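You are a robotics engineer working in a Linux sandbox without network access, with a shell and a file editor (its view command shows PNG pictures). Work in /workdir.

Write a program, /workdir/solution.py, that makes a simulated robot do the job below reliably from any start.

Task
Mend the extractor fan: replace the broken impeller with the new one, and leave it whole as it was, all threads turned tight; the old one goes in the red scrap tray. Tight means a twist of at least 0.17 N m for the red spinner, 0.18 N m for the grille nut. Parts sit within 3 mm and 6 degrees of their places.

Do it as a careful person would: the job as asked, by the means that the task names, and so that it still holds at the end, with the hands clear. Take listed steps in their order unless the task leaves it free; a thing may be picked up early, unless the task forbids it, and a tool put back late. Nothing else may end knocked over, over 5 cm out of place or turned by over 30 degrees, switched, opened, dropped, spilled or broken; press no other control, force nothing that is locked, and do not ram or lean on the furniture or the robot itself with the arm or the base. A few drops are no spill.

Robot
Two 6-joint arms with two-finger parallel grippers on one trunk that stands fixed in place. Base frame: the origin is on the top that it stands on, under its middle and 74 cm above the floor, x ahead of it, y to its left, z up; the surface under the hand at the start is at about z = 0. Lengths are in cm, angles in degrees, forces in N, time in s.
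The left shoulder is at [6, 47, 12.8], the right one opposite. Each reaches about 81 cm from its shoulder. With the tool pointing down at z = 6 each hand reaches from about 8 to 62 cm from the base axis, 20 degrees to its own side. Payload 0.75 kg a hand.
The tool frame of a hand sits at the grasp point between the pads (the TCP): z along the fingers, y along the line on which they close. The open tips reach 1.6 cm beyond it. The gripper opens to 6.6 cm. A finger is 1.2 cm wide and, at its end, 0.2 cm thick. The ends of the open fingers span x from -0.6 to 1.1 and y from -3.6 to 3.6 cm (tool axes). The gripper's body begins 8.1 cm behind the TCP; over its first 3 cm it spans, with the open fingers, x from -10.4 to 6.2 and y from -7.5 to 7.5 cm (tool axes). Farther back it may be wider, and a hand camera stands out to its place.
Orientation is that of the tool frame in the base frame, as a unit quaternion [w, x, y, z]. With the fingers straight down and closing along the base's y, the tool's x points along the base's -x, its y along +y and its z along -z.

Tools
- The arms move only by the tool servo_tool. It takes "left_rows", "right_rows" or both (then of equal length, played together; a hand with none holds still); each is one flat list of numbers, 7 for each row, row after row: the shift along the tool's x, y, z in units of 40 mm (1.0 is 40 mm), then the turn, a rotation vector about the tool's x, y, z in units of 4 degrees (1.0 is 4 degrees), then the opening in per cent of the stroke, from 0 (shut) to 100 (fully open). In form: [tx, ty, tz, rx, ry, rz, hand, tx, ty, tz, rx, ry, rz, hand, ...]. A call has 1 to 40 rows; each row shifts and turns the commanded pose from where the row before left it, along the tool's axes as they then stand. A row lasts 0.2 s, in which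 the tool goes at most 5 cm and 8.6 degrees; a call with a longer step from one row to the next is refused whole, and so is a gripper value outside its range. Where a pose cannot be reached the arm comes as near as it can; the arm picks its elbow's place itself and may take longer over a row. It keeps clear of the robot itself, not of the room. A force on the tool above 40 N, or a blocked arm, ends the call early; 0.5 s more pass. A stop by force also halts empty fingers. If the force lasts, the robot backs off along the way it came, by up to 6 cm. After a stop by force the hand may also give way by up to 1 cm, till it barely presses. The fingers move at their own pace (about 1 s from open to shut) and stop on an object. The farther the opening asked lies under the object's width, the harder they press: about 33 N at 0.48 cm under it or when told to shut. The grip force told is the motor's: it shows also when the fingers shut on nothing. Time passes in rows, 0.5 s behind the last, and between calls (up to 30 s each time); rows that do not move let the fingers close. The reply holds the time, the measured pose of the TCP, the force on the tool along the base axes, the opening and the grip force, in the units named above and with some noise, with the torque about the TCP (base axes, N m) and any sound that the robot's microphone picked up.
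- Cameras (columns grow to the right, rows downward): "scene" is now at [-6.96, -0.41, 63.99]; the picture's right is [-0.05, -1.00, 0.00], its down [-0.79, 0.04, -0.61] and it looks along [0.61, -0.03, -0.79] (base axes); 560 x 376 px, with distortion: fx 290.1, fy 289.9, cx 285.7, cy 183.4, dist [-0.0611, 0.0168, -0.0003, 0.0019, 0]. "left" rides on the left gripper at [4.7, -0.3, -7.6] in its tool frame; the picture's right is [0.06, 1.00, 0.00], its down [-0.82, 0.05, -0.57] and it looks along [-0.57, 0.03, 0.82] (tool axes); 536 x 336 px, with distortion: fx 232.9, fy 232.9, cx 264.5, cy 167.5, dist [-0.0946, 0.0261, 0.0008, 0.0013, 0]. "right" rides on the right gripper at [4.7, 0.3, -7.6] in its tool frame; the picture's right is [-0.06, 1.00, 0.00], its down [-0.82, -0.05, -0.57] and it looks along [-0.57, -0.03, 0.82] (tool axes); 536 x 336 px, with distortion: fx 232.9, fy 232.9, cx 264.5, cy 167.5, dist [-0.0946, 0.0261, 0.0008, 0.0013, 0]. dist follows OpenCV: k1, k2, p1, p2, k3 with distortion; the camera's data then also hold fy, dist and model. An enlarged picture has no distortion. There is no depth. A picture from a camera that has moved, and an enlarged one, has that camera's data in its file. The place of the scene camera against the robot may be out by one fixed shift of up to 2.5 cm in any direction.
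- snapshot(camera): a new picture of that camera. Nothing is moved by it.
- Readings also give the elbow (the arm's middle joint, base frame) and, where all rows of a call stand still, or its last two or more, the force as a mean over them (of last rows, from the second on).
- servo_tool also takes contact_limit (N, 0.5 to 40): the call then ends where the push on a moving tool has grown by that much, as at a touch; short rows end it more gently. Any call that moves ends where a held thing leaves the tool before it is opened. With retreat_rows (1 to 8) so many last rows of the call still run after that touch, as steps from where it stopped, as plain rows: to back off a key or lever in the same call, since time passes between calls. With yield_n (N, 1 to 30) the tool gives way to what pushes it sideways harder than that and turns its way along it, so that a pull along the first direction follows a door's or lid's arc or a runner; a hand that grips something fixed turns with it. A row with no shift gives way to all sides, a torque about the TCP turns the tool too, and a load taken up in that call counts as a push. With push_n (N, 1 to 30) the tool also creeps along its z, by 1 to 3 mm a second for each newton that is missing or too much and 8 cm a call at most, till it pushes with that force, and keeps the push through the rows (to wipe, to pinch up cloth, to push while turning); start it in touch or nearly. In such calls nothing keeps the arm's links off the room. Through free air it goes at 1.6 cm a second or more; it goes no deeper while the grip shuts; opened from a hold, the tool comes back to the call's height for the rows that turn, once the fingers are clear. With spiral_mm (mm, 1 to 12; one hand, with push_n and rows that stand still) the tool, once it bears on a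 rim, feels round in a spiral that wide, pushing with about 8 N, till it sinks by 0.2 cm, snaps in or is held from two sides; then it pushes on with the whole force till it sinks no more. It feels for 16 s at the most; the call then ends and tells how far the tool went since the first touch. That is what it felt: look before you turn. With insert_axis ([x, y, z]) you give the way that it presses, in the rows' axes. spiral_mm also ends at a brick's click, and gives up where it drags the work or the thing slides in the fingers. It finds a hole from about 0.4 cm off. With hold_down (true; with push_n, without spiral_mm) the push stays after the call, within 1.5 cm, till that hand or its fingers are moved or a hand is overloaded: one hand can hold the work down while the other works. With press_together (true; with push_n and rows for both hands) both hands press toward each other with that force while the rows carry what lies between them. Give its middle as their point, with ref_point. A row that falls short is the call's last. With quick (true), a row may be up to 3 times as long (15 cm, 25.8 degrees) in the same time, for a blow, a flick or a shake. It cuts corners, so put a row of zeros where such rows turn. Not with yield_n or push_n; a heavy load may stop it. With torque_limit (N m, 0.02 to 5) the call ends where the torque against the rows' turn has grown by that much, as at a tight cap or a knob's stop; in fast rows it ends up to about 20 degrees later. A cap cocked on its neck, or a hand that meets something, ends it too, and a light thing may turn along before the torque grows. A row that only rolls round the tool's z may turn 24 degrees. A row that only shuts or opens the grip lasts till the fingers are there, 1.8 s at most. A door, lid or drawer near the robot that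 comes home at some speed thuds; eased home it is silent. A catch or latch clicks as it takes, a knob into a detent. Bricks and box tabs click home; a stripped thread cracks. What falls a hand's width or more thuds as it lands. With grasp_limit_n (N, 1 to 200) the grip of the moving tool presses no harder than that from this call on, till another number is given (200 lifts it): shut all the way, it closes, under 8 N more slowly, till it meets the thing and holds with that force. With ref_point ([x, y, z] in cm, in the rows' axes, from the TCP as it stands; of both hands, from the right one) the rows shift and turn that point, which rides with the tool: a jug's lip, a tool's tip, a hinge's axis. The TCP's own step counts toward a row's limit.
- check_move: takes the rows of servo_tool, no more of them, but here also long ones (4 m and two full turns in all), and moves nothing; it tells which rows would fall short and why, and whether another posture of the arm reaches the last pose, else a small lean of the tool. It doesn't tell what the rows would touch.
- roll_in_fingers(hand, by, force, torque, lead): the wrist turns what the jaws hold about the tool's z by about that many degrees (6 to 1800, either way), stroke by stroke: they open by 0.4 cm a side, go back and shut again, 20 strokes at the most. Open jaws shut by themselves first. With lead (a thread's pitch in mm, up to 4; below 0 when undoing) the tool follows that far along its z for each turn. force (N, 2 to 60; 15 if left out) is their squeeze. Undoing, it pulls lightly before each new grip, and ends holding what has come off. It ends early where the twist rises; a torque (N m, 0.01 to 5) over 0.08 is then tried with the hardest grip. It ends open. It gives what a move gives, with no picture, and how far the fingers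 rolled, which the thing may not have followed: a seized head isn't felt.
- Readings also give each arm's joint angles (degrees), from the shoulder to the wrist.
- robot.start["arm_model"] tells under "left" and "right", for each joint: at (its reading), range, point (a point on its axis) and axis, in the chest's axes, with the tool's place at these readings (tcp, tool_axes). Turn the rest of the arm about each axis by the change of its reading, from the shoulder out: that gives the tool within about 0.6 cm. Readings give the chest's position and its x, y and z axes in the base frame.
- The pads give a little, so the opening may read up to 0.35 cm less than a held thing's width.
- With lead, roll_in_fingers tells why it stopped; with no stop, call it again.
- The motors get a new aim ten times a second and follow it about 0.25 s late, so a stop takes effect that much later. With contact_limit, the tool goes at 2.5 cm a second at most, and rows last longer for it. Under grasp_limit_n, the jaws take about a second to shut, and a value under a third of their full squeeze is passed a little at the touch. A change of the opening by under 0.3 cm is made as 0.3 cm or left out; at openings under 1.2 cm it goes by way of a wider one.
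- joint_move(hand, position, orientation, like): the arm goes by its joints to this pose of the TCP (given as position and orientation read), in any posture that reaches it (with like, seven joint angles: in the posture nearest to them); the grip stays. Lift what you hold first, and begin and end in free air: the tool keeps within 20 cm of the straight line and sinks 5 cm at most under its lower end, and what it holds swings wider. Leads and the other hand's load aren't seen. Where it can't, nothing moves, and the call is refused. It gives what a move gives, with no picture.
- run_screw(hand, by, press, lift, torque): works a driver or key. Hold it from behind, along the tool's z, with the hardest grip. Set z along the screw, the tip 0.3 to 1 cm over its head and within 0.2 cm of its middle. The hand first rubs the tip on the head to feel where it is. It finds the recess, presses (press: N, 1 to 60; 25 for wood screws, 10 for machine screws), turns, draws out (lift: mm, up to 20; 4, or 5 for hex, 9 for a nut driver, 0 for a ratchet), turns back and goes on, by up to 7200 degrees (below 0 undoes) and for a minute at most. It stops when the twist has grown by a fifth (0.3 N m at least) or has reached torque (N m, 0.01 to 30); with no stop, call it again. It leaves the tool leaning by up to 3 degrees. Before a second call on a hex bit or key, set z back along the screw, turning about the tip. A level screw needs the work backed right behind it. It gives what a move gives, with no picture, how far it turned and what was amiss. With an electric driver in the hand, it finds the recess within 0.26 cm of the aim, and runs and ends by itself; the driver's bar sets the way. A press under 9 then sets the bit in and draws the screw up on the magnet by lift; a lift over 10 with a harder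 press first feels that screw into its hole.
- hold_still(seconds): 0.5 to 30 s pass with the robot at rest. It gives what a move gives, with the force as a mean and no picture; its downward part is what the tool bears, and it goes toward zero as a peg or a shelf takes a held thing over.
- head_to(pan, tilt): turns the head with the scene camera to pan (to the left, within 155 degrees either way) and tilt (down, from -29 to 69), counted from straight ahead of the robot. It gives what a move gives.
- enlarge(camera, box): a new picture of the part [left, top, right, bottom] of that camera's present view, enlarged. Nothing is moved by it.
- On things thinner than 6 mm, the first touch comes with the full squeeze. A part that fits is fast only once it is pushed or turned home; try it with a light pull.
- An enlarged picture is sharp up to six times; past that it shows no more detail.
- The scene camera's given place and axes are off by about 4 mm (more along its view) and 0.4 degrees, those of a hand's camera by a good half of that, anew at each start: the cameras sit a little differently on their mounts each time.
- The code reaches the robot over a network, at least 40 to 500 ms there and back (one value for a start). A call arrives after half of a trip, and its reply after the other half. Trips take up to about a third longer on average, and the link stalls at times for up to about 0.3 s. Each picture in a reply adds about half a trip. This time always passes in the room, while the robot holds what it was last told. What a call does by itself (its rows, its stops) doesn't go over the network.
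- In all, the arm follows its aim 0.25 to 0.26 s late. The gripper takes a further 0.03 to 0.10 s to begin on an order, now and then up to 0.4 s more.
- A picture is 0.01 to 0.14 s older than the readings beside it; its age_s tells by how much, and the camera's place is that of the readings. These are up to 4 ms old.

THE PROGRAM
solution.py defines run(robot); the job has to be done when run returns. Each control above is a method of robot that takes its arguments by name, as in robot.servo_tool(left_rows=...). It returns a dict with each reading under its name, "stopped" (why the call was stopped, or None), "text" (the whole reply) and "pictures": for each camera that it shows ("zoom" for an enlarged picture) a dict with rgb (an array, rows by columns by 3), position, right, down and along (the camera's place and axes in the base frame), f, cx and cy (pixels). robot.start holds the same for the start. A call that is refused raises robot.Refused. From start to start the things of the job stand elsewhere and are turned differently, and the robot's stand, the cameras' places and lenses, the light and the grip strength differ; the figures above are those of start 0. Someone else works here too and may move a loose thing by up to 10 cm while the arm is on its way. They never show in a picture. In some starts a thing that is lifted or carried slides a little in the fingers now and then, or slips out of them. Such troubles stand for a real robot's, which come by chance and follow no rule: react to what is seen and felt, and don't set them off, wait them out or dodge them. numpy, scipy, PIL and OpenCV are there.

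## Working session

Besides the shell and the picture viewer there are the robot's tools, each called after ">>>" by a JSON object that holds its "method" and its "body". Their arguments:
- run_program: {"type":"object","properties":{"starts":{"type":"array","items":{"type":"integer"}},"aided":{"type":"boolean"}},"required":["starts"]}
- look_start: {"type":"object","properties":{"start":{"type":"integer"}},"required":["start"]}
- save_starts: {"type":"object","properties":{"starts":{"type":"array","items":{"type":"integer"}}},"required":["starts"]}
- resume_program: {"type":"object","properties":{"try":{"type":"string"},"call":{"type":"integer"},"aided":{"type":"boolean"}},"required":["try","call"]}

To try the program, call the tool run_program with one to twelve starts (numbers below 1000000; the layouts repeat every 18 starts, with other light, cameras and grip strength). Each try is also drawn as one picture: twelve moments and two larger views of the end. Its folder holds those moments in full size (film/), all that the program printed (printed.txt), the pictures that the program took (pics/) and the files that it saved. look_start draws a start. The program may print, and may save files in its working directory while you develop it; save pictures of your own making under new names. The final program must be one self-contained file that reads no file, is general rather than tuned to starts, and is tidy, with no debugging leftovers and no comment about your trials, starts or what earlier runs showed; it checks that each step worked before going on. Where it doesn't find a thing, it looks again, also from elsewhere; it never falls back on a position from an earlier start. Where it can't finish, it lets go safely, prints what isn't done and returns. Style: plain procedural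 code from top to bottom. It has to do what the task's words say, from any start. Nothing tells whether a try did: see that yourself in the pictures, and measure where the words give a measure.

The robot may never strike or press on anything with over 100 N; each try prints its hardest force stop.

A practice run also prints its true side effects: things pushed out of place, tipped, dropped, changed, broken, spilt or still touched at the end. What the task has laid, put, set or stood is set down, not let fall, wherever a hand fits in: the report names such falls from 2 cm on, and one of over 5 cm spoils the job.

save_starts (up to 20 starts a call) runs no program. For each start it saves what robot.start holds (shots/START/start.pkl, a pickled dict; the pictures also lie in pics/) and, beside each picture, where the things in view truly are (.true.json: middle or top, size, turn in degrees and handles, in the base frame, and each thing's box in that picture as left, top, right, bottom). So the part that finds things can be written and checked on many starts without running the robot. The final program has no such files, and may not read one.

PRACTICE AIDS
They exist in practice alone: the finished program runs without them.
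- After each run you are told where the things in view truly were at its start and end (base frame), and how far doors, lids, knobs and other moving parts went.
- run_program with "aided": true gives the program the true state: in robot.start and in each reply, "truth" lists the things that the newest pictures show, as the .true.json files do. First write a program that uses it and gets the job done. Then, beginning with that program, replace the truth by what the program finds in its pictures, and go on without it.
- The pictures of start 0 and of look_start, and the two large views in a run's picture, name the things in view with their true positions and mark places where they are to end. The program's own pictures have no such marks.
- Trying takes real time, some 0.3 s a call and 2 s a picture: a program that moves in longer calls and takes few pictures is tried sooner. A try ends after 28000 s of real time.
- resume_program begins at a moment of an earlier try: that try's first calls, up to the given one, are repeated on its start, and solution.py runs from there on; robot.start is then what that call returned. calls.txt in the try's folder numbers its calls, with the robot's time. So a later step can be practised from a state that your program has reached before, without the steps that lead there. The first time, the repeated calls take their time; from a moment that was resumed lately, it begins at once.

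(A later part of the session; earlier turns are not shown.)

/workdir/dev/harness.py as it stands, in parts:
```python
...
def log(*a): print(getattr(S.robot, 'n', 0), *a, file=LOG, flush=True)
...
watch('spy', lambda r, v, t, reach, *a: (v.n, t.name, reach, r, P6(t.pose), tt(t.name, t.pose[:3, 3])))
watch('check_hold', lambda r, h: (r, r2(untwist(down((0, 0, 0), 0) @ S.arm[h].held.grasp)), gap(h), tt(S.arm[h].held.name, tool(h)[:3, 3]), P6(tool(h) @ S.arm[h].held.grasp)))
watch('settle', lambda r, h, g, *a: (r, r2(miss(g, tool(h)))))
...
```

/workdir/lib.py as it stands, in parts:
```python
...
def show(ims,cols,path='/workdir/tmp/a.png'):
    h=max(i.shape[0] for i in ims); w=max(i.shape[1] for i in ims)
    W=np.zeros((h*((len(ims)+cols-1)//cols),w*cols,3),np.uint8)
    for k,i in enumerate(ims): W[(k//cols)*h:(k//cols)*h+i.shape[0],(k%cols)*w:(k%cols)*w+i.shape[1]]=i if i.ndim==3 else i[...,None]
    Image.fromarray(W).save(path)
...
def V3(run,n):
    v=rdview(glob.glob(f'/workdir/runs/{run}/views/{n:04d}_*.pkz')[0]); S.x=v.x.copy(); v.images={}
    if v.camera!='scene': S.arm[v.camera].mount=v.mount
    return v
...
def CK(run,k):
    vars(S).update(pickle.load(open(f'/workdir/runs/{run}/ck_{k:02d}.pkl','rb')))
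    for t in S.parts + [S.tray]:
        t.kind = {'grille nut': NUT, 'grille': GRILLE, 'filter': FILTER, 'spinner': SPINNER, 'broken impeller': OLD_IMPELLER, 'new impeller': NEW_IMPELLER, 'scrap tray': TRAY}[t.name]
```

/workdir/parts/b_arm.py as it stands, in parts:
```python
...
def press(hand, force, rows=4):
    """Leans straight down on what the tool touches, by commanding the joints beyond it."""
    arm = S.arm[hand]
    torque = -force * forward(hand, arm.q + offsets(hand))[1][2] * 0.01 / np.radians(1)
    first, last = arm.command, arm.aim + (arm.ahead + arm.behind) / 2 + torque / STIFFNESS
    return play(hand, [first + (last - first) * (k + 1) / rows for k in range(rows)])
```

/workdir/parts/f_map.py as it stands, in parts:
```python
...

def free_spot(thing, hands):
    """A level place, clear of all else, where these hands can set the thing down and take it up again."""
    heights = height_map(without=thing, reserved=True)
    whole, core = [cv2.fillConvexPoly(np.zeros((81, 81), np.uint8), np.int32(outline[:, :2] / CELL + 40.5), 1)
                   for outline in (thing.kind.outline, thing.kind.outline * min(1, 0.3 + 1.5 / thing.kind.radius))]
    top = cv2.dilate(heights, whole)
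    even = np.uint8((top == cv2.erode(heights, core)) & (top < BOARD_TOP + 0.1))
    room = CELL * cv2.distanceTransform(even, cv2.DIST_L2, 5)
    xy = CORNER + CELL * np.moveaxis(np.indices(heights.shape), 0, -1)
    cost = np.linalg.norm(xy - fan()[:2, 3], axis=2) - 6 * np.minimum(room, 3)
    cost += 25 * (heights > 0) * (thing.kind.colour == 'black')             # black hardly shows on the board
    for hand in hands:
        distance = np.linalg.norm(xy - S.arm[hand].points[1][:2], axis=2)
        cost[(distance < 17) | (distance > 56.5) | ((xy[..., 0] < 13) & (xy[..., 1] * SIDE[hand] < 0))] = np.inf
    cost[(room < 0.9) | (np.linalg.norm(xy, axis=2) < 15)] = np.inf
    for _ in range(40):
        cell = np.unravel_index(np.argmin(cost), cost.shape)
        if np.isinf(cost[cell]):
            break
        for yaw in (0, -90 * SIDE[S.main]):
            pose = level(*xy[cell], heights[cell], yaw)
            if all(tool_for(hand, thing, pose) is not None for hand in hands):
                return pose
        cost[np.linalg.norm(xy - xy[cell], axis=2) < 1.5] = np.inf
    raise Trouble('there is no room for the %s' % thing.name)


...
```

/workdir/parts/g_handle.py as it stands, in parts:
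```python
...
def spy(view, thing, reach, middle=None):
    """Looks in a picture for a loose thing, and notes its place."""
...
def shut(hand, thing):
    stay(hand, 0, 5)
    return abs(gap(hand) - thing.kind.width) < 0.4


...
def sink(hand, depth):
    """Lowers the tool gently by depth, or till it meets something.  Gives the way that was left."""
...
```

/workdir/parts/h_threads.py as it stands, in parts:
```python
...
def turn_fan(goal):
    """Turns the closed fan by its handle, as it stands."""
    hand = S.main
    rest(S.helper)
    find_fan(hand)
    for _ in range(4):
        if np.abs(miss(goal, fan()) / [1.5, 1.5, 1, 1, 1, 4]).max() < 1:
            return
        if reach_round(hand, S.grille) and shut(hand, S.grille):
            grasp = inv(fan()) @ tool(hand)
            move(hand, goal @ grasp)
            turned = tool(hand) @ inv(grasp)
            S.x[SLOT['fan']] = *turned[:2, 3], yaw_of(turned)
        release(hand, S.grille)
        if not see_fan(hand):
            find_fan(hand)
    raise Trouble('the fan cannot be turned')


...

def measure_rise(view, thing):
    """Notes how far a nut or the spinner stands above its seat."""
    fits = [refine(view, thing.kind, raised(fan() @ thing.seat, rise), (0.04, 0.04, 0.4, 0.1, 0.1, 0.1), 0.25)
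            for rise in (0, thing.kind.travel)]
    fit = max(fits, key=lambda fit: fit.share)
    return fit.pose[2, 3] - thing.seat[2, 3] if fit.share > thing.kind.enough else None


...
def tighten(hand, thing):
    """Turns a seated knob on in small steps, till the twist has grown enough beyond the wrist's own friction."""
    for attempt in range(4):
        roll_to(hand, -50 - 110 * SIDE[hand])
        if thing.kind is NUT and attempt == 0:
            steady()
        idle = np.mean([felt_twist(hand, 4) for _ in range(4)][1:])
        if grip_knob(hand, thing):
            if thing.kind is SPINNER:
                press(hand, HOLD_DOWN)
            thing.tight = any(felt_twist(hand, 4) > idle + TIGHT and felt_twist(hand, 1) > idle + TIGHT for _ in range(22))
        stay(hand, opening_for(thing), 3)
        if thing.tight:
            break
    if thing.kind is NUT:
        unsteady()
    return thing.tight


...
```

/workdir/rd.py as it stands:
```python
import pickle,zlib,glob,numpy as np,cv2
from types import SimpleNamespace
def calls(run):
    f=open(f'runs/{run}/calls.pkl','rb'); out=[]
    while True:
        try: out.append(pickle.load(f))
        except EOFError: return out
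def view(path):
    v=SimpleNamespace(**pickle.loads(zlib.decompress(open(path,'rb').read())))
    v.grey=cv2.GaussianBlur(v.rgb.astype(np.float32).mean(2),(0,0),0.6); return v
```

View /workdir/tmp/a.png

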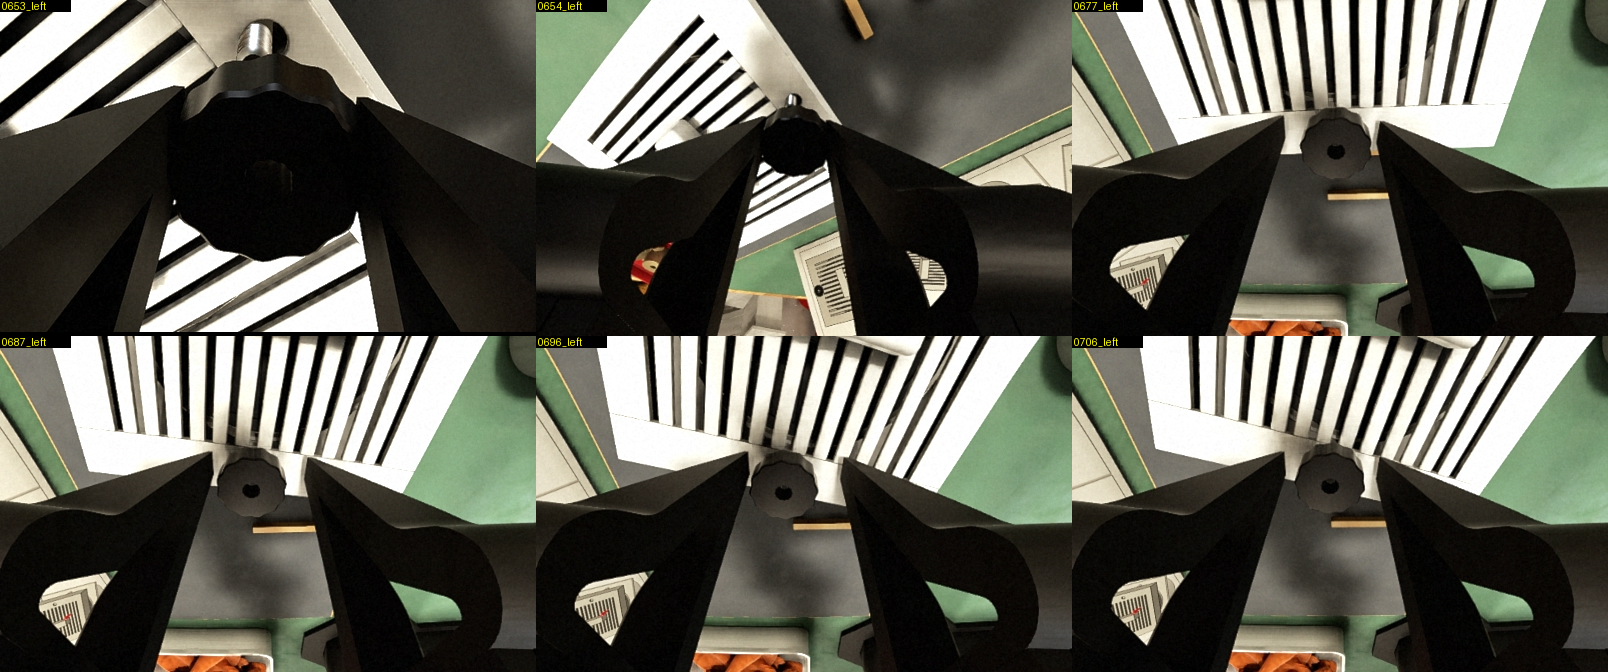

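```bash
cd /workdir && cat > st.py <<'E'
# st.py run from to : compact story of a run
import sys,re,ast
run,a,b=sys.argv[1],int(sys.argv[2]),int(sys.argv[3]); k=-1; out=[]
for l in open(f'runs/{run}/log.txt'):
    l=l.replace('np.','').rstrip(); w=l.split()
    if '=====' in l: k=int(w[2]); out.append('\n'+l+'\n') if a<=k<=b else 0; continue
    if not a<=k<=b or len(w)<2: continue
    n,f=w[0],w[1]; T=re.findall(r"T\[\w+ \[(.*?)\] z(\S+) y(\S+) t(\d+)",l); T=' T(%s z%s y%s t%s)'%(T[0][0].replace(' ',''),T[0][1],T[0][2].replace('.0',''),T[0][3]) if T else ''
    nums=re.findall(r'-?\d+\.?\d*',l.split(f,1)[1].split("'T[")[0])
    if f=='fit_fan':
        if 'None' in l: out.append(f'{n}:fan-NONE{T}')
        else:
            m=[float(x) for x in nums[3:9]]
            if max(abs(m[0]),abs(m[1]))>.15 or abs(m[5])>1.2 or float(nums[1])<.85: out.append(f"{n}:fan{'R' if 'right' in l else 'S' if 'scene' in l else ''}({nums[1]}|{m[0]},{m[1]},{m[5]}){T if abs(m[5])>3 else ''}")
    elif f=='settle':
        if 'False' in l: out.append(f'{n}:unsettled({",".join(nums[:3])})')
    elif f=='measure_rise': out.append(f"\n  {n}:rise({'None' if 'None' in l else nums[0]}/{nums[-1]}){T}")
    elif f=='felt_twist': out.append(nums[0].replace('0.','.'))
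    elif f=='!!': out.append(f"{n}:STOP[{'torque' if 'torque grew' in l else 'touch' if 'as much as' in l else l[12:90]}]")
    elif f=='shut': out.append(f'{n}:shut({nums[0]})') if 'False' in l else 0
    elif f=='press': out.append(f'press({nums[-1]})')
    elif f=='sink': out.append(f'{n}:sink({nums[0]}>{nums[1]} z{nums[4]} F{nums[-1]})')
    elif f=='spy': out.append(f"{n}:spy({nums[1]},{'ok' if 'True' in l else 'NO'} {nums[2]},{nums[3]},{nums[4]}){T}")
    elif f=='check_hold': out.append(f"{n}:hold({'ok' if 'True' in l else 'NO'} {','.join(nums[:6])} gap{nums[6]})")
    elif f in ('reach_round','unscrew') and 'True' in l: pass
    elif f=='free_spot': out.append(f'spot({nums[0]},{nums[1]})')
    elif w[0].isdigit(): out.append(f"{n}:{f.upper()}{'-FAIL' if 'False' in l else ''}{T}\n" if T or 'False' in l or 'True' in l else l+'\n')
print(' '.join(out))
E
python3 st.py 020_start0 10 11; python3 st.py 020_start1 10 11
```

```text
704 ===== 10 install grille nut
 706:fan(1.0|0.11,-0.17,-0.16) 712:STOP[touch] 714:sink(2.03>-0.01 z11.39 F1.8) 723:spy(2.5,NO 14.9,3.46,0.11) T(14.6,3.6 z0.0 y30 t0) 723:spy(14,NO 14.9,3.46,0.11) T(14.6,3.6 z0.0 y30 t0) 725:spy(2.5,ok 15.04,3.39,0.11) T(14.6,3.6 z0.0 y30 t0) 728:spy(1.5,ok 15.05,3.46,0.13) T(14.6,3.6 z0.0 y30 t0) 734:sink(2.11>0.02 z1.95 F1.9) 737:TAKE T(14.9,3.7 z1.4 y28 t0)
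 741:hold(ok 0.03,0.02,-1.82,0.0,-0.03,-0.0 gap2.39) 749:STOP[touch] 749:sink(1.03>0.94 z12.76 F-1.7) 752:hold(ok 0.01,0.03,-1.8,-0.01,-0.06,-0.0 gap2.39) 760:sink(1.24>0.27 z12.07 F4.6) 763:MOUNT T(35.7,8.4 z10.2 y52 t0)
 767:fan(0.99|-0.2,0.06,0.06) 774:sink(2.22>0.18 z12.18 F0.6) 
  777:rise(0.49/0.6) T(35.7,8.4 z10.2 y52 t0) press(0.5) 
  786:rise(0.41/0.51) T(35.5,8.5 z10.1 y102 t0) 790:unsettled(0.03,-0.16,0.26) press(1.8) 796:fan(1.0|-0.01,0.58,-4.11) T(35.7,2.7 z0.7 y87 t0) 
  796:rise(0.34/0.43) T(36.0,9.1 z10.0 y153 t0) 800:unsettled(-0.04,-0.05,-0.05) press(3.2) 806:fan(1.0|-0.15,0.22,-2.97) 
  806:rise(0.26/0.34) T(36.2,9.3 z10.0 y-155 t0) press(1.4) 
  813:rise(0.19/0.26) T(36.1,9.4 z9.9 y-103 t0) 817:unsettled(0.01,0.01,-0.05) press(-0.2) 823:fan(1.0|-0.02,0.29,-1.0) 
  823:rise(0.11/0.17) T(36.2,9.6 z9.8 y-51 t0) 827:unsettled(0.01,0.05,-0.08) press(0.3) 
  833:rise(0.0/0.08) T(36.3,9.7 z9.7 y-1 t0) 837:unsettled(-0.11,0.1,-0.2) press(7.5) 
  843:rise(None/0.0) T(36.3,9.7 z9.6 y48 t0) press(-0.2) 847:STOP[torque] 848:RUN_DOWN T(36.1,9.8 z9.6 y-19 t0)
 851:fanR(0.92|-0.39,0.14,0.71) 856:sink(1.6>0.59 z10.67 F3.6) press(13.0) .07 .08 .02 .07 
  862:rise(None/0.0) T(36.1,9.8 z9.6 y-19 t0) 866:unsettled(-0.05,0.08,-0.02) .15 .17 .11 .17 .19 .22 .22 .14 .2 .19 .19 .2 .22 .2 .19 .24 .28 .26 .18 .21 .25 .29 .08 .06 .08 .06 
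  896:rise(-0.1/0.0) T(36.1,9.8 z9.6 y-103 t0) .27 .28 .29 .3 .29 .29 .35 .39 .31 .32 .36 .3 .26 .29 .27 .3 .33 .26 .19 .17 .29 .36 .27 .09 .06 .06 .11 928:fan(0.97|-0.09,0.34,0.5) 
  928:rise(None/0.0) T(35.9,9.9 z9.6 y-148 t0) 932:unsettled(-0.02,0.04,0.08) .35 .28 .31 .35 .34 .34 .34 .3 .3 .3 .18 .14 .18 .31 .34 .31 .43 .44 955:TIGHTEN T(35.6,10.0 z9.6 y-168 t0)
 958 CK 11 1621.7
 
958 ===== 11 install grille nut
 960:fan(1.0|0.08,-0.19,1.35) 969:sink(2.1>-0.05 z11.35 F0.7) 976:fan(1.0|0.21,-0.14,1.66) 978:spy(2.5,NO 14.93,-4.11,0.09) T(14.5,-4.2 z0.0 y-153 t0) 978:spy(14,ok 15.11,-4.34,0.33) T(14.5,-4.2 z0.0 y-153 t0) 981:spy(1.5,ok 15.2,-4.23,0.33) T(14.5,-4.2 z0.0 y-153 t0) 985:sink(2.23>0.15 z2.29 F2.2) 988:TAKE T(14.7,-3.8 z0.6 y-155 t1)
 992:hold(ok 0.06,0.07,-1.99,-0.18,-0.29,0.0 gap2.37) 993:fan(0.96|-0.03,0.25,0.1) 998:sink(1.11>0.39 z12.37 F7.8) 1001:MOUNT T(35.4,9.0 z10.2 y-129 t0)
 1003:fan(1.0|0.1,-0.18,-0.47) 1005:fan(0.98|-0.19,0.09,0.14) 1010:sink(2.22>-0.01 z11.99 F1.1) 1014:fan(1.0|-0.19,-0.23,-0.03) 
  1014:rise(0.78/0.6) T(35.4,9.0 z10.2 y-129 t0) 1018:unsettled(0.06,0.03,-0.02) press(1.8) 
  1024:rise(0.71/0.51) T(35.4,9.1 z10.1 y-81 t0) press(3.1) 
  1033:rise(0.62/0.43) T(35.4,9.1 z10.0 y-32 t0) press(6.8) 
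  1040:rise(0.57/0.34) T(35.6,9.1 z9.9 y19 t0) press(2.3) 
  1049:rise(0.49/0.26) T(35.7,9.1 z9.9 y70 t0) press(0.3) 
  1056:rise(0.41/0.17) T(35.7,9.2 z9.8 y122 t0) 1060:unsettled(-0.1,0.06,0.07) press(3.3) 
  1066:rise(0.28/0.08) T(35.5,9.3 z9.7 y175 t0) press(1.5) 1074:fan(1.0|0.09,0.03,-1.5) 
  1074:rise(0.24/0.0) T(35.7,9.3 z9.6 y-135 t0) press(0.2) 1077:STOP[torque] 1078:RUN_DOWN T(35.7,9.3 z9.6 y-154 t0)
 1081:fan-NONE T(34.9,2.9 z0.7 y-97 t0) 1086:sink(1.6>0.56 z10.65 F7.8) press(12.6) .06 .07 .09 .07 1092:fan(0.99|-0.8,-0.05,-6.45) T(34.9,2.9 z0.7 y-97 t0) 
  1092:rise(0.23/0.0) T(35.7,9.3 z9.6 y-153 t0) .14 .14 .16 .15 .19 .19 .21 .14 .19 .19 .22 .23 .2 .19 .23 .22 .2 .23 .31 .18 .25 .2 .08 .07 .05 .04 1124:fan(1.0|0.11,0.23,-2.75) 
  1124:rise(0.18/0.0) T(36.1,9.4 z9.6 y123 t0) .36 .23 .26 .27 .25 .29 .3 .28 .32 .31 .37 .29 .35 .22 .1 .31 .27 .25 .21 .29 .28 .27 .33 .2 .05 .05 .06 .01 1159:fan(1.0|0.11,0.65,-2.68) 
  1159:rise(None/0.0) T(36.5,10.0 z9.6 y74 t0) 1163:unsettled(-0.04,0.01,-0.0) .34 .36 1170:TIGHTEN T(36.6,10.0 z9.6 y71 t0)
 1173 CK 12 1987.4
 1175:fan(1.0|0.25,0.02,-0.52)

628 ===== 10 install grille nut
 634:fan(0.94|-1.7,-1.2,0.01) 638:STOP[touch] 639:STOP[touch] 641:sink(2.34>-0.12 z11.28 F1.4) 647:fan(0.99|1.87,0.04,1.25) 649:spy(2.5,NO 3.74,27.3,0.16) T(3.6,27.3 z0.0 y28 t0) 649:spy(14,ok 3.83,27.48,0.33) T(3.6,27.3 z0.0 y28 t0) 652:spy(1.5,ok 3.78,27.47,0.34) T(3.6,27.3 z0.0 y28 t0) 656:unsettled(-0.11,-0.15,0.07) 660:sink(2.13>0.01 z2.15 F1.9) 664:TAKE T(3.7,27.3 z1.5 y28 t1)
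 668:hold(ok -0.02,-0.03,-1.88,-0.19,-0.27,0.0 gap2.46) 677:unsettled(0.07,-0.01,-0.02) 679:sink(1.17>0.92 z12.8 F10.0) 682:hold(ok 0.0,-0.02,-1.92,-0.17,-0.28,0.0 gap2.46) 692:sink(1.2>0.89 z12.81 F11.9) 695:hold(ok 0.02,-0.02,-1.94,-0.15,-0.3,0.0 gap2.46) 701:STOP[touch] 702:STOP[touch] 702:sink(1.07>0.92 z12.87 F-2.0) 705:hold(ok -0.0,-0.03,-1.93,-0.13,-0.29,0.0 gap2.46) 714:unsettled(-0.08,-0.01,-0.05) 716:sink(1.2>0.28 z12.21 F4.0) 719:MOUNT T(32.0,6.7 z10.2 y68 t0)
 727:sink(2.29>-0.32 z11.68 F2.0) 732:fan(1.0|-0.03,-0.17,-0.19) 
  732:rise(0.86/0.6) T(32.0,6.7 z10.2 y68 t0) press(4.1) 
  740:rise(0.7/0.51) T(32.1,6.8 z10.1 y120 t0) press(2.3) 747:fan(1.0|-0.08,0.04,-1.21) 
  747:rise(0.63/0.43) T(32.1,6.8 z10.0 y170 t0) 751:unsettled(0.07,0.05,0.0) press(4.3) 757:fan(1.0|0.03,0.18,-0.49) 
  757:rise(0.55/0.34) T(32.2,7.0 z9.9 y-141 t0) 761:unsettled(-0.01,0.02,0.03) press(3.1) 
  767:rise(0.45/0.26) T(32.3,7.0 z9.9 y-93 t0) 771:unsettled(0.02,-0.07,0.17) press(2.3) 
  777:rise(0.34/0.17) T(32.5,7.1 z9.8 y-46 t0) 781:unsettled(-0.09,0.07,-0.16) press(2.4) 787:fan(0.98|-0.04,0.09,-1.42) 
  787:rise(0.26/0.08) T(32.6,7.2 z9.7 y4 t0) 791:unsettled(-0.02,0.0,-0.06) press(0.9) 797:fan(0.98|-0.61,0.15,-5.47) T(31.8,0.9 z0.7 y82 t0) 
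  797:rise(0.2/0.0) T(32.6,7.3 z9.6 y54 t0) 801:unsettled(0.06,-0.03,0.05) press(5.3) 804:STOP[torque] 805:RUN_DOWN T(32.7,7.3 z9.6 y43 t0)
 808:fanR(0.96|0.52,0.04,-0.93) 813:sink(1.6>0.59 z10.65 F7.8) press(12.4) .05 .04 .08 .06 819:fan(1.0|-0.2,-0.01,-0.8) 
  819:rise(0.16/0.0) T(32.7,7.3 z9.6 y43 t0) 823:unsettled(0.02,-0.07,-0.0) .16 .14 .18 .15 .14 .16 .15 .16 .22 .18 .22 .24 .16 .18 .22 .21 .18 .21 .04 .16 .16 .16 .07 .0 .08 .1 
  853:rise(None/0.0) T(32.8,7.3 z9.6 y-25 t0) .2 .2 .2 .22 .22 .28 .28 .25 .31 .27 .24 .25 .28 .28 .35 .26 .23 .27 .31 .29 .32 .3 .09 .07 .08 .02 884:fan(1.0|0.13,0.14,-3.95) T(31.9,1.1 z0.7 y76 t0) 
  884:rise(0.21/0.0) T(33.4,7.3 z9.6 y-88 t0) 888:unsettled(0.05,-0.09,0.1) .04 .25 .2 .23 .23 .35 .26 .29 .43 .37 903:TIGHTEN T(33.7,7.4 z9.6 y-98 t0)
 906 CK 11 1626.1
 
906 ===== 11 install grille nut
 916:sink(2.38>-0.23 z11.17 F2.2) 923:fan(1.0|0.09,-0.01,1.22) 925:spy(2.5,ok 9.15,26.91,0.17) T(9.0,26.8 z0.0 y-147 t0) 928:spy(1.5,NO 9.15,26.91,0.17) T(9.0,26.8 z0.0 y-147 t0) 928:REACH_ROUND-FAIL T(9.0,26.8 z0.0 y-147 t0)
 928:TAKE-FAIL T(9.0,26.8 z0.0 y-147 t0)
 930:spy(2.5,NO 9.15,26.91,0.17) T(9.0,26.8 z0.0 y-147 t0) 930:spy(14,NO 9.15,26.91,0.17) T(9.0,26.8 z0.0 y-147 t0) 932:spy(2.5,NO 9.15,26.91,0.17) T(9.0,26.8 z0.0 y-147 t0) 932:spy(14,NO 9.15,26.91,0.17) T(9.0,26.8 z0.0 y-147 t0) 934:spy(2.5,NO 9.15,26.91,0.17) T(9.0,26.8 z0.0 y-147 t0) 934:spy(14,NO 9.15,26.91,0.17) T(9.0,26.8 z0.0 y-147 t0) 936:spy(2.5,ok 9.21,26.85,0.18) T(9.0,26.8 z0.0 y-147 t0) 939:spy(1.5,NO 9.21,26.85,0.18) T(9.0,26.8 z0.0 y-147 t0) 939:REACH_ROUND-FAIL T(9.0,26.8 z0.0 y-147 t0)
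 939:TAKE-FAIL T(9.0,26.8 z0.0 y-147 t0)
 941:spy(2.5,ok 9.17,26.89,0.19) T(9.0,26.8 z0.0 y-147 t0) 944:spy(1.5,NO 9.17,26.89,0.19) T(9.0,26.8 z0.0 y-147 t0) 944:REACH_ROUND-FAIL T(9.0,26.8 z0.0 y-147 t0)
 944:TAKE-FAIL T(9.0,26.8 z0.0 y-147 t0)
 946:spy(2.5,ok 9.13,26.87,0.2) T(9.0,26.8 z0.0 y-147 t0) 949:spy(1.5,NO 9.13,26.87,0.2) T(9.0,26.8 z0.0 y-147 t0) 949:REACH_ROUND-FAIL T(9.0,26.8 z0.0 y-147 t0)
 949:TAKE-FAIL T(9.0,26.8 z0.0 y-147 t0)
 951:spy(2.5,ok 9.17,26.88,0.21) T(9.0,26.8 z0.0 y-147 t0) 954:spy(1.5,NO 9.17,26.88,0.21) T(9.0,26.8 z0.0 y-147 t0) 954:REACH_ROUND-FAIL T(9.0,26.8 z0.0 y-147 t0)
 954:TAKE-FAIL T(9.0,26.8 z0.0 y-147 t0)
 956:spy(2.5,ok 9.15,26.85,0.22) T(9.0,26.8 z0.0 y-147 t0) 959:spy(1.5,NO 9.15,26.85,0.22) T(9.0,26.8 z0.0 y-147 t0) 959:REACH_ROUND-FAIL T(9.0,26.8 z0.0 y-147 t0)
 959:TAKE-FAIL T(9.0,26.8 z0.0 y-147 t0)
 961:spy(2.5,ok 9.14,26.87,0.23) T(9.0,26.8 z0.0 y-147 t0) 964:spy(1.5,NO 9.14,26.87,0.23) T(9.0,26.8 z0.0 y-147 t0) 964:REACH_ROUND-FAIL T(9.0,26.8 z0.0 y-147 t0)
 964:TAKE-FAIL T(9.0,26.8 z0.0 y-147 t0)
 966:spy(2.5,ok 9.16,26.92,0.25) T(9.0,26.8 z0.0 y-147 t0) 969:spy(1.5,NO 9.16,26.92,0.25) T(9.0,26.8 z0.0 y-147 t0) 969:REACH_ROUND-FAIL T(9.0,26.8 z0.0 y-147 t0)
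 969:TAKE-FAIL T(9.0,26.8 z0.0 y-147 t0)
 969 Traceback (most recent call last):
```

```bash
cd /workdir && python3 st.py 020_start7 2 9; python3 st.py 020_start14 5 9 | grep -v "rise("
```

```text
245 ===== 2 remove grille
 spot(4.75,15.25) 254:sink(1.94>-0.19 z11.21 F3.1) 258:unsettled(0.06,-0.13,0.18) 260:TAKE T(26.3,9.6 z12.1 y90 t0)
 spot(4.75,15.25) 262:hold(ok 0.12,0.07,-4.08,0.04,-0.37,-0.17 gap1.72) 266:STOP[touch] 266:sink(2.41>1.23 z3.91 F-1.2) 269:SET_DOWN T(3.0,15.5 z0.0 y90 t0)
 269 CK 03 488.1
 
269 ===== 3 remove filter
 spot(-1.25,30.5) 278:sink(2.25>-0.12 z9.38 F1.9) 282:unsettled(-0.0,0.09,-0.08) 284:TAKE T(26.4,9.6 z8.9 y90 t0)
 spot(-1.25,30.5) 286:hold(ok -0.02,0.05,-2.37,-0.01,-1.78,-0.38 gap1.29) 291:STOP[touch] 292:STOP[touch] 292:sink(2.49>1.29 z2.26 F-0.4) 295:SET_DOWN T(-2.4,30.6 z0.0 y90 t0)
 295 CK 04 533.4
 
295 ===== 4 remove spinner
 spot(31.25,21.5) 303:unsettled(-0.0,0.02,0.02) 305:sink(2.18>-0.28 z7.12 F1.7) 
  309:rise(-0.0/0.0) T(26.4,9.5 z5.5 y90 t0) press(15.6) 315:fan(0.78|0.1,0.01,0.28) 
  315:rise(0.38/0.0) T(26.4,9.5 z5.5 y179 t0) 323:fan(0.76|-0.02,0.0,-0.38) 
  323:rise(0.41/0.09) T(26.4,9.5 z5.6 y126 t0) 330:fan(0.83|-0.04,0.02,-0.18) 
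  330:rise(0.49/0.17) T(26.4,9.5 z5.7 y75 t0) 335:fan(0.83|-0.16,-0.11,1.36) 
  335:rise(None/0.26) T(26.3,9.3 z5.8 y24 t0) 340:COMES_OFF T(26.4,9.0 z7.0 y-26 t0)
 341:TAKE T(26.5,8.9 z9.7 y-26 t1)
 spot(31.25,21.25) 344:hold(ok 0.08,0.05,-1.86,0.0,-0.39,-0.0 gap2.18) 348:sink(2.46>1.48 z2.77 F12.4) 351:SET_DOWN T(29.5,20.4 z0.7 y164 t0)
 351 CK 05 636.3
 
351 ===== 5 scrap broken impeller
 360:sink(2.18>0.11 z6.11 F0.6) 362:TAKE T(26.8,9.4 z7.9 y89 t0)
 spot(25.0,-5.0) 365:hold(ok 0.12,0.09,-3.31,0.23,0.28,0.0 gap2.92) 369:STOP[touch] 370:STOP[touch] 370:sink(2.69>1.3 z3.81 F2.9) 373:SET_DOWN T(23.3,-5.4 z0.7 y63 t0)
 376:spy(2.5,ok 24.67,-4.43,0.96) T(23.3,-5.4 z0.7 y63 t0) 379:spy(1.5,ok 24.64,-4.44,0.86) T(23.3,-5.4 z0.7 y63 t0) 384:sink(2.21>0.09 z4.05 F2.4) 388:TAKE T(23.4,-5.2 z2.1 y63 t0)
 391:hold(ok 0.05,0.03,-3.23,0.01,0.38,0.0 gap2.89) 395:sink(2.6>1.73 z4.49 F14.6) 398:SET_DOWN T(32.8,-24.2 z1.1 y35 t0)
 400:spy(2.5,ok 35.49,-23.33,1.02) T(33.5,-23.8 z0.7 y-90 t0) 402:spy(2.5,ok 34.56,-23.4,1.28) T(32.8,-24.2 z1.1 y35 t0) 402 CK 06 722.4
 
402 ===== 6 install new impeller
 404:spy(2.5,ok 36.59,-9.91,0.66) 407:spy(1.5,ok 36.52,-9.98,0.74) 411:sink(2.17>0.08 z3.92 F2.4) 413:TAKE
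 spot(28.0,-5.0) 416:hold(ok 0.11,0.04,-3.3,0.36,0.03,0.0 gap2.92) 420:sink(2.53>1.46 z3.92 F2.7) 423:SET_DOWN
 428:spy(2.5,ok 28.3,-4.85,0.73) 431:spy(1.5,ok 28.39,-4.73,0.82) 436:STOP[touch] 436:sink(2.13>0.16 z4.08 F-1.1) 440:unsettled(-0.02,0.15,-0.08) 442:TAKE
 445:fanS(0.89|0.18,-0.05,0.07) 448:hold(ok -0.07,0.07,-3.46,0.12,0.56,0.0 gap3.04) 463:sink(4.3>0.07 z6.23 F4.9) 466:MOUNT
 466 CK 07 817.7
 
466 ===== 7 install spinner
 468:spy(2.5,NO 30.89,21.11,0.91) T(29.5,20.4 z0.7 y164 t0) 468:spy(14,NO 30.89,21.11,0.91) T(29.5,20.4 z0.7 y164 t0) 470:spy(2.5,ok 30.91,20.65,0.92) T(29.5,20.4 z0.7 y164 t0) 473:spy(1.5,ok 30.92,20.97,0.96) T(29.5,20.4 z0.7 y164 t0) 480:sink(2.2>-0.05 z2.81 F2.6) 484:unsettled(0.02,0.08,0.02) 486:TAKE T(29.6,20.3 z2.3 y165 t1)
 490:hold(ok -0.06,0.06,-1.95,0.05,0.05,0.0 gap2.18) 496:sink(1.36>0.3 z7.88 F10.5) 499:MOUNT T(26.3,9.2 z5.8 y-147 t0)
 501:fan(0.98|0.02,-0.18,-0.7) 508:sink(2.02>0.03 z7.76 F2.6) 512:unsettled(-0.01,-0.04,0.0) 
  514:rise(0.69/0.33) T(26.3,9.2 z5.8 y-147 t0) press(13.9) 
  521:rise(0.6/0.24) T(26.3,9.2 z5.7 y-97 t0) 525:unsettled(0.03,-0.06,-0.03) press(14.0) 
  531:rise(0.51/0.16) T(26.4,9.2 z5.6 y-49 t0) press(13.6) 
  539:rise(0.38/0.07) T(26.4,9.2 z5.5 y0 t0) 543:unsettled(-0.11,0.03,0.13) press(12.4) 546:STOP[torque] 547:RUN_DOWN T(26.3,9.4 z5.5 y-146 t0)
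 .11 .1 .09 .04 
  553:rise(0.37/0.0) T(26.3,9.4 z5.5 y-146 t0) press(13.4) .22 .24 .27 .38 .32 .37 .35 .18 .12 .19 .15 .16 .25 .21 .18 .21 .24 .26 .28 .29 .3 .38 .32 .37 .04 .09 .04 .03 
  587:rise(0.35/0.0) T(26.3,9.4 z5.5 y152 t0) press(12.4) .5 .56 593:TIGHTEN T(26.3,9.4 z5.5 y152 t0)
 596 CK 08 1023.9
 
596 ===== 8 install filter
 600:spy(2.5,ok -1.16,30.41,-0.15) T(-2.4,30.6 z0.0 y90 t0) 602:spy(1.5,ok -0.95,30.44,-0.17) T(-2.4,30.6 z0.0 y90 t0) 606:unsettled(-0.04,0.02,0.0) 609:sink(2.2>-0.1 z2.03 F1.7) 613:unsettled(-0.03,-0.1,-0.0) 615:TAKE T(-2.4,30.3 z1.7 y90 t1)
 618:fanS(0.99|0.24,-0.04,0.05) 620:hold(ok 0.14,0.05,-2.33,-0.58,-1.49,-0.02 gap1.29) 624:unsettled(0.03,0.31,-0.46) 633:unsettled(-0.04,0.13,-0.1) 635:sink(1.15>0.83 z10.17 F6.8) 637:hold(ok 0.17,0.03,-2.38,-0.73,-2.39,-0.53 gap1.29) 641:unsettled(0.07,0.07,-0.01) 651:sink(1.01>0.57 z9.95 F10.0) 653:hold(ok 0.23,-0.0,-2.39,-1.79,-4.43,-1.09 gap1.29) 664:sink(1.07>0.75 z10.14 F10.2) 666:hold(ok 0.23,0.01,-2.33,-2.24,-5.35,-1.02 gap1.29) 673:sink(1.04>0.34 z9.68 F0.1) 676:MOUNT T(26.2,9.4 z7.2 y91 t0)
 676 CK 09 1132.7
 
676 ===== 9 install grille
 680:spy(2.5,ok 4.54,15.37,-0.19) T(3.0,15.5 z0.0 y90 t0) 682:spy(1.5,ok 4.73,15.41,-0.16) T(3.0,15.5 z0.0 y90 t0) 686:unsettled(0.04,-0.04,-0.05) 689:sink(2.25>0.18 z4.21 F2.6) 692:TAKE T(3.1,15.2 z1.4 y90 t0)
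 695:fanS(0.94|0.23,-0.05,0.08) 697:hold(ok -0.15,0.1,-4.12,-0.02,-0.1,-0.19 gap1.72) 709:unsettled(0.0,0.03,0.02) 714:sink(2.13>0.22 z11.34 F4.9) 717:MOUNT T(26.3,9.2 z7.2 y90 t0)
 717 CK 10 1192.5


378 ===== 5 scrap broken impeller
 381:fanR(1.0|0.18,0.09,0.63) 383:fanR(0.83|0.12,-0.05,-0.46) 387:sink(2.3>0.18 z6.18 F1.7) 391:unsettled(0.02,-0.0,0.15) 393:TAKE T(22.6,0.2 z8.1 y101 t0)
 396:hold(ok -0.04,-0.03,-2.98,0.2,-0.01,0.0 gap2.9) 400:sink(2.69>1.62 z4.3 F16.6) 403:SET_DOWN T(31.9,-25.5 z1.1 y73 t0)
 405:spy(2.5,ok 32.15,-25.61,0.79) T(32.0,-26.0 z0.7 y-90 t0) 407:spy(2.5,ok 31.61,-25.04,1.32) T(31.9,-25.5 z1.1 y73 t0) 407 CK 06 738.9
 
407 ===== 6 install new impeller
 411:spy(2.5,ok 21.57,-14.66,0.88) 414:spy(1.5,ok 21.73,-14.73,0.84) 419:sink(2.11>0.05 z3.99 F1.8) 422:TAKE
 428:hold(ok 0.11,-0.04,-3.24,0.05,0.32,0.0 gap3.0) 432:unsettled(-0.03,-0.02,0.02) 443:sink(4.26>-0.0 z5.94 F5.4) 446:MOUNT
 446 CK 07 795.5
 
446 ===== 7 install spinner
 449:spy(2.5,ok 33.35,8.98,0.75) T(33.4,8.7 z0.7 y-127 t0) 452:spy(1.5,ok 33.27,9.0,0.78) T(33.4,8.7 z0.7 y-127 t0) 457:sink(2.08>0.05 z2.73 F2.0) 459:TAKE T(33.4,8.8 z1.7 y-127 t1)
 463:hold(ok -0.03,0.0,-1.93,-0.22,-0.13,-0.0 gap2.18) 464:fan(0.84|-0.08,-0.04,-0.27) 472:unsettled(0.01,-0.01,0.14) 475:STOP[touch] 475:sink(1.26>0.24 z7.8 F5.3) 478:MOUNT T(22.1,0.0 z5.8 y-159 t0)
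 486:sink(2.15>-0.09 z7.64 F1.7) 
 .07 .09 .06 .08 
 543 CK 08 959.3
 
543 ===== 8 install filter
 547:spy(2.5,ok -1.05,30.33,0.23) T(-0.8,30.3 z0.0 y90 t0) 549:spy(1.5,ok -1.07,30.31,0.23) T(-0.8,30.3 z0.0 y90 t0) 553:sink(1.98>0.09 z2.62 F3.0) 557:unsettled(0.0,0.11,0.01) 559:TAKE T(-0.7,30.1 z1.5 y90 t0)
 564:hold(ok -0.09,-0.02,-2.36,-0.46,-1.13,-0.27 gap1.29) 574:sink(1.05>0.25 z9.61 F7.4) 577:MOUNT T(21.9,0.2 z7.2 y101 t0)
 577 CK 09 1012.2
 
577 ===== 9 install grille
 581:spy(2.5,ok 4.06,15.34,0.12) T(4.3,15.3 z0.0 y91 t0) 583:spy(1.5,ok 4.09,15.39,0.03) T(4.3,15.3 z0.0 y91 t0) 588:sink(2.22>0.1 z4.33 F3.2) 592:TAKE T(4.3,15.1 z1.5 y91 t0)
 597:hold(ok 0.06,0.01,-4.29,-0.11,-0.25,0.12 gap1.72) 601:unsettled(-0.09,-0.01,-0.05) 610:unsettled(-0.11,-0.01,0.07) 615:sink(2.08>0.21 z11.5 F5.8) 618:MOUNT T(22.0,0.2 z7.2 y100 t0)
 618 CK 10 1073.2
```

```bash
cd /workdir && cat > tmp/r.py <<'E'
import sys; sys.path.insert(0,'/workdir')
from lib import *
ims=[]
for run,ns in (('020_start14',(639,653)),('020_start1',(928,668)),('020_start0',(728,741,981,992)),('020_start7',(130,))):
    CK(run,0)
    for n in ns:
        v=V3(run,n); ims.append((255*(v.rgb/255.)**0.5).astype(np.uint8))
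show(ims,3)
E
python3 tmp/r.py
```

```text
Traceback (most recent call last):
  File "/workdir/tmp/r.py", line 7, in <module>
    v=V3(run,n); ims.append((255*(v.rgb/255.)**0.5).astype(np.uint8))
  File "/workdir/lib.py", line 44, in V3
    v=rdview(glob.glob(f'/workdir/runs/{run}/views/{n:04d}_*.pkz')[0]); S.x=v.x.copy(); v.images={}
             ~~~~~~~~~~~~~~~~~~~~~~~~~~~~~~~~~~~~~~~~~~~~~~~~~~~~~^^^
IndexError: list index out of range
```

View /workdir/tmp/a.png

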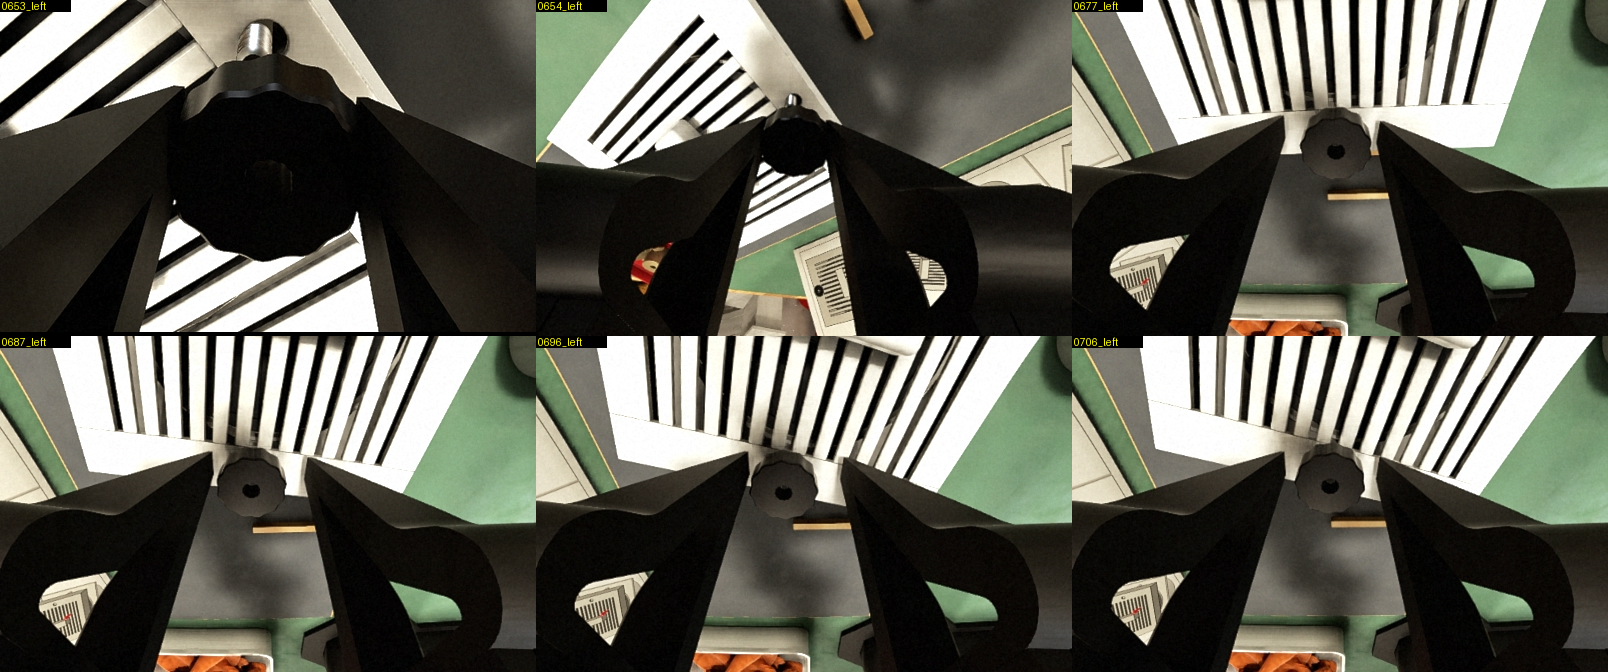

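```bash
cd /workdir && for r in 0 1 7 14; do ls runs/020_start$r/views | wc -l; ls runs/020_start$r/views | tail -1; du -sh runs/020_start$r; done; ls runs/020_start1/ runs/020_start1/pics | head -40 | tr '\n' ' '; df -h . | tail -1
```

```text
180
1177_scene.pkz
117M	runs/020_start0
179
0972_right.pkz
127M	runs/020_start1
179
1221_scene.pkz
114M	runs/020_start7
145
0798_right.pkz
107M	runs/020_start14
runs/020_start1/: calls.pkl calls.txt ck_00.pkl ck_01.pkl ck_02.pkl ck_03.pkl ck_04.pkl ck_05.pkl ck_06.pkl ck_07.pkl ck_08.pkl ck_09.pkl ck_10.pkl ck_11.pkl film film.png log.txt mycalls.txt pics printed.txt solution.py views  runs/020_start1/pics: 000_left.json 000_left.png 000_right.json 000_right.png 000_scene.json 000_scene.png 004_scene.json 004_scene.png 006_left.json 006_left.png 009_left.json 009_left.png 011_left.json 011_left.png 014_left.json /dev/vda        252G  2.6G   79G   4% /
```

```bash
cd /workdir && ls runs/020_start1/views | cut -c1-4 | tr '\n' ' '; grep -c "snapshot\|enlarge" runs/020_start1/mycalls.txt; ls runs/020_start1/pics | wc -l;  ls runs/020_start1/pics | tail -3
```

```text
0003 0005 0007 0009 0011 0013 0015 0018 0020 0022 0024 0026 0028 0030 0031 0032 0033 0034 0036 0038 0040 0056 0058 0060 0076 0084 0094 0101 0106 0114 0121 0127 0132 0136 0140 0141 0150 0152 0154 0168 0170 0172 0183 0190 0200 0205 0210 0216 0223 0231 0238 0242 0246 0247 0256 0258 0270 0279 0281 0291 0300 0302 0309 0317 0323 0331 0336 0341 0343 0354 0362 0365 0366 0376 0378 0392 0393 0402 0404 0406 0408 0410 0411 0422 0423 0425 0426 0450 0452 0453 0467 0468 0469 0485 0487 0497 0507 0514 0523 0534 0553 0555 0557 0571 0572 0574 0590 0592 0594 0607 0608 0610 0630 0632 0634 0647 0649 0651 0652 0667 0668 0669 0681 0682 0683 0694 0695 0696 0704 0705 0706 0721 0723 0732 0740 0747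 0757 0767 0777 0787 0797 0808 0819 0853 0884 0908 0910 0912 0923 0925 0927 0928 0930 0932 0934 0936 0938 0939 0941 0943 0944 0946 0948 0949 0951 0953 0954 0956 0958 0959 0961 0963 0964 0966 0968 0969 0970 0971 0972 179
364
996_left.png
998_left.json
998_left.png
```

```bash
cd /workdir && for r in 0 7; do grep -c "snapshot\|enlarge" runs/020_start$r/mycalls.txt; python3 - <<E
import os
have={int(f[:4]) for f in os.listdir('runs/020_start$r/views')}
print([int(l.split()[0]) for l in open('runs/020_start$r/mycalls.txt') if ('snapshot' in l or 'enlarge' in l) and int(l.split()[0]) not in have])
E
done; du -sh runs/020_start0/views; ls runs/020_start0/pics | wc -l
```

```text
180
[]
179
[]
63M	runs/020_start0/views
366
```

```bash
cd /workdir && sed -i "s/('020_start7',(130,))/('019_start7',(130,))/" tmp/r.py && python3 tmp/r.py
```

```text
(no output)
```

View /workdir/tmp/a.png

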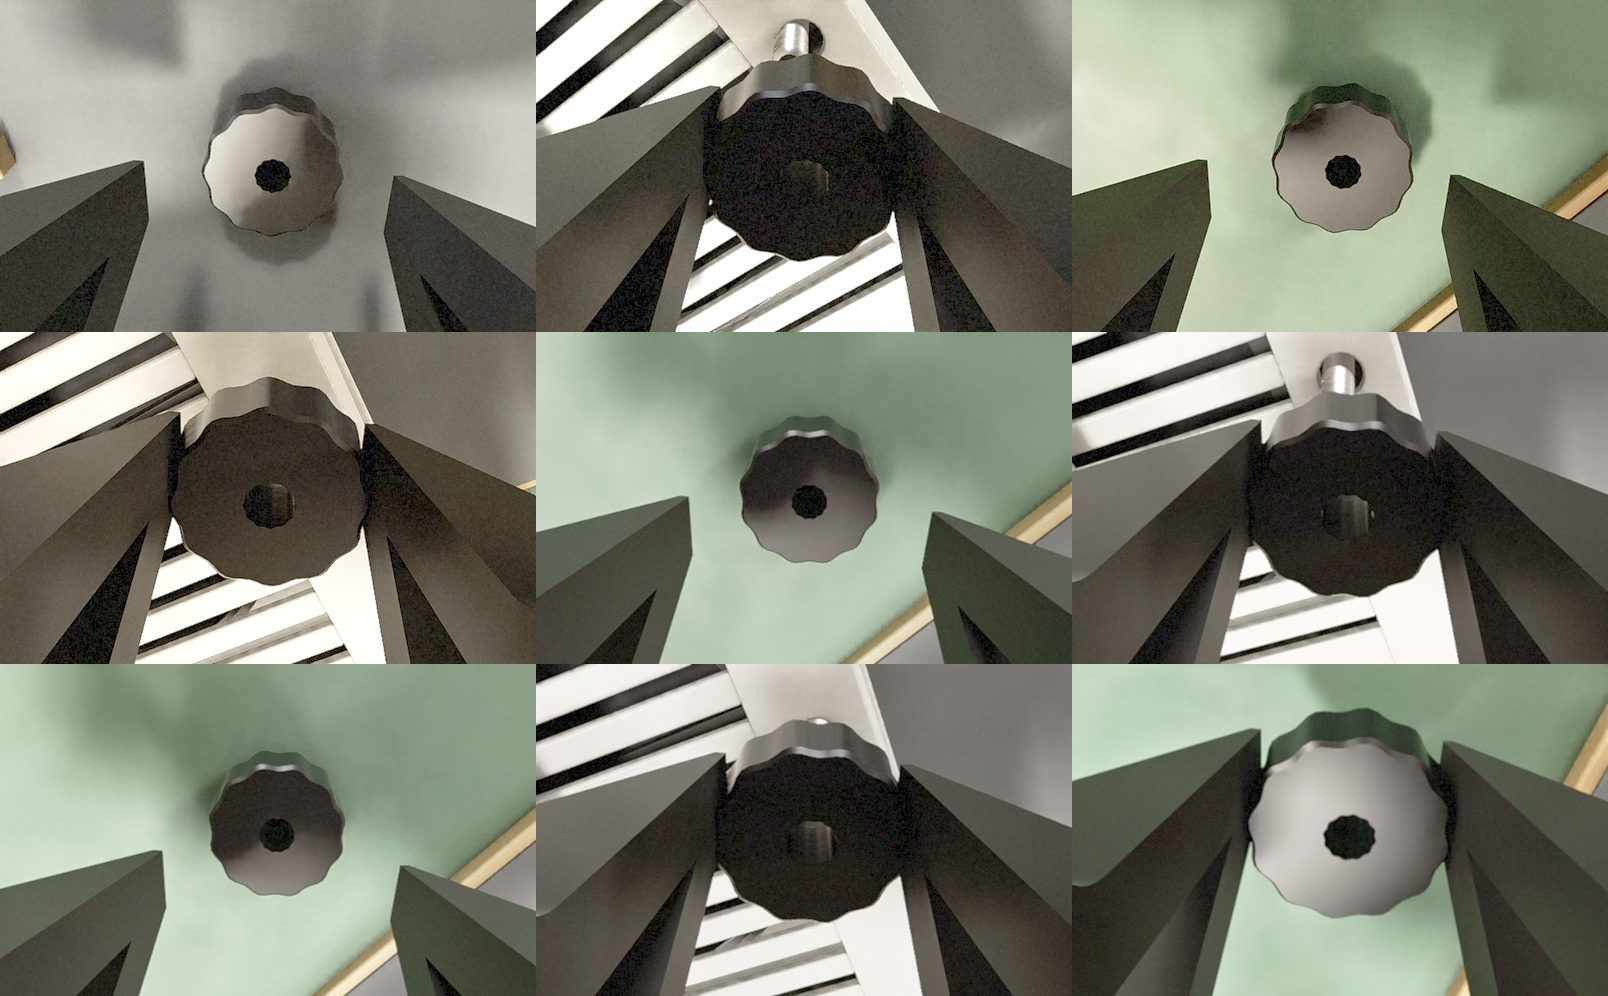

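```bash
cd /workdir && cat > tmp/r.py <<'E'
import sys; sys.path.insert(0,'/workdir')
from lib import *
ims=[]
for run,ns in (('020_start7',(344,473,490,514,553,620)),('020_start14',(452,463,564))):
    CK(run,0)
    for n in ns:
        v=V3(run,n); ims.append((255*(v.rgb/255.)**0.6).astype(np.uint8))
show(ims,3)
E
python3 tmp/r.py
```

```text
(no output)
```

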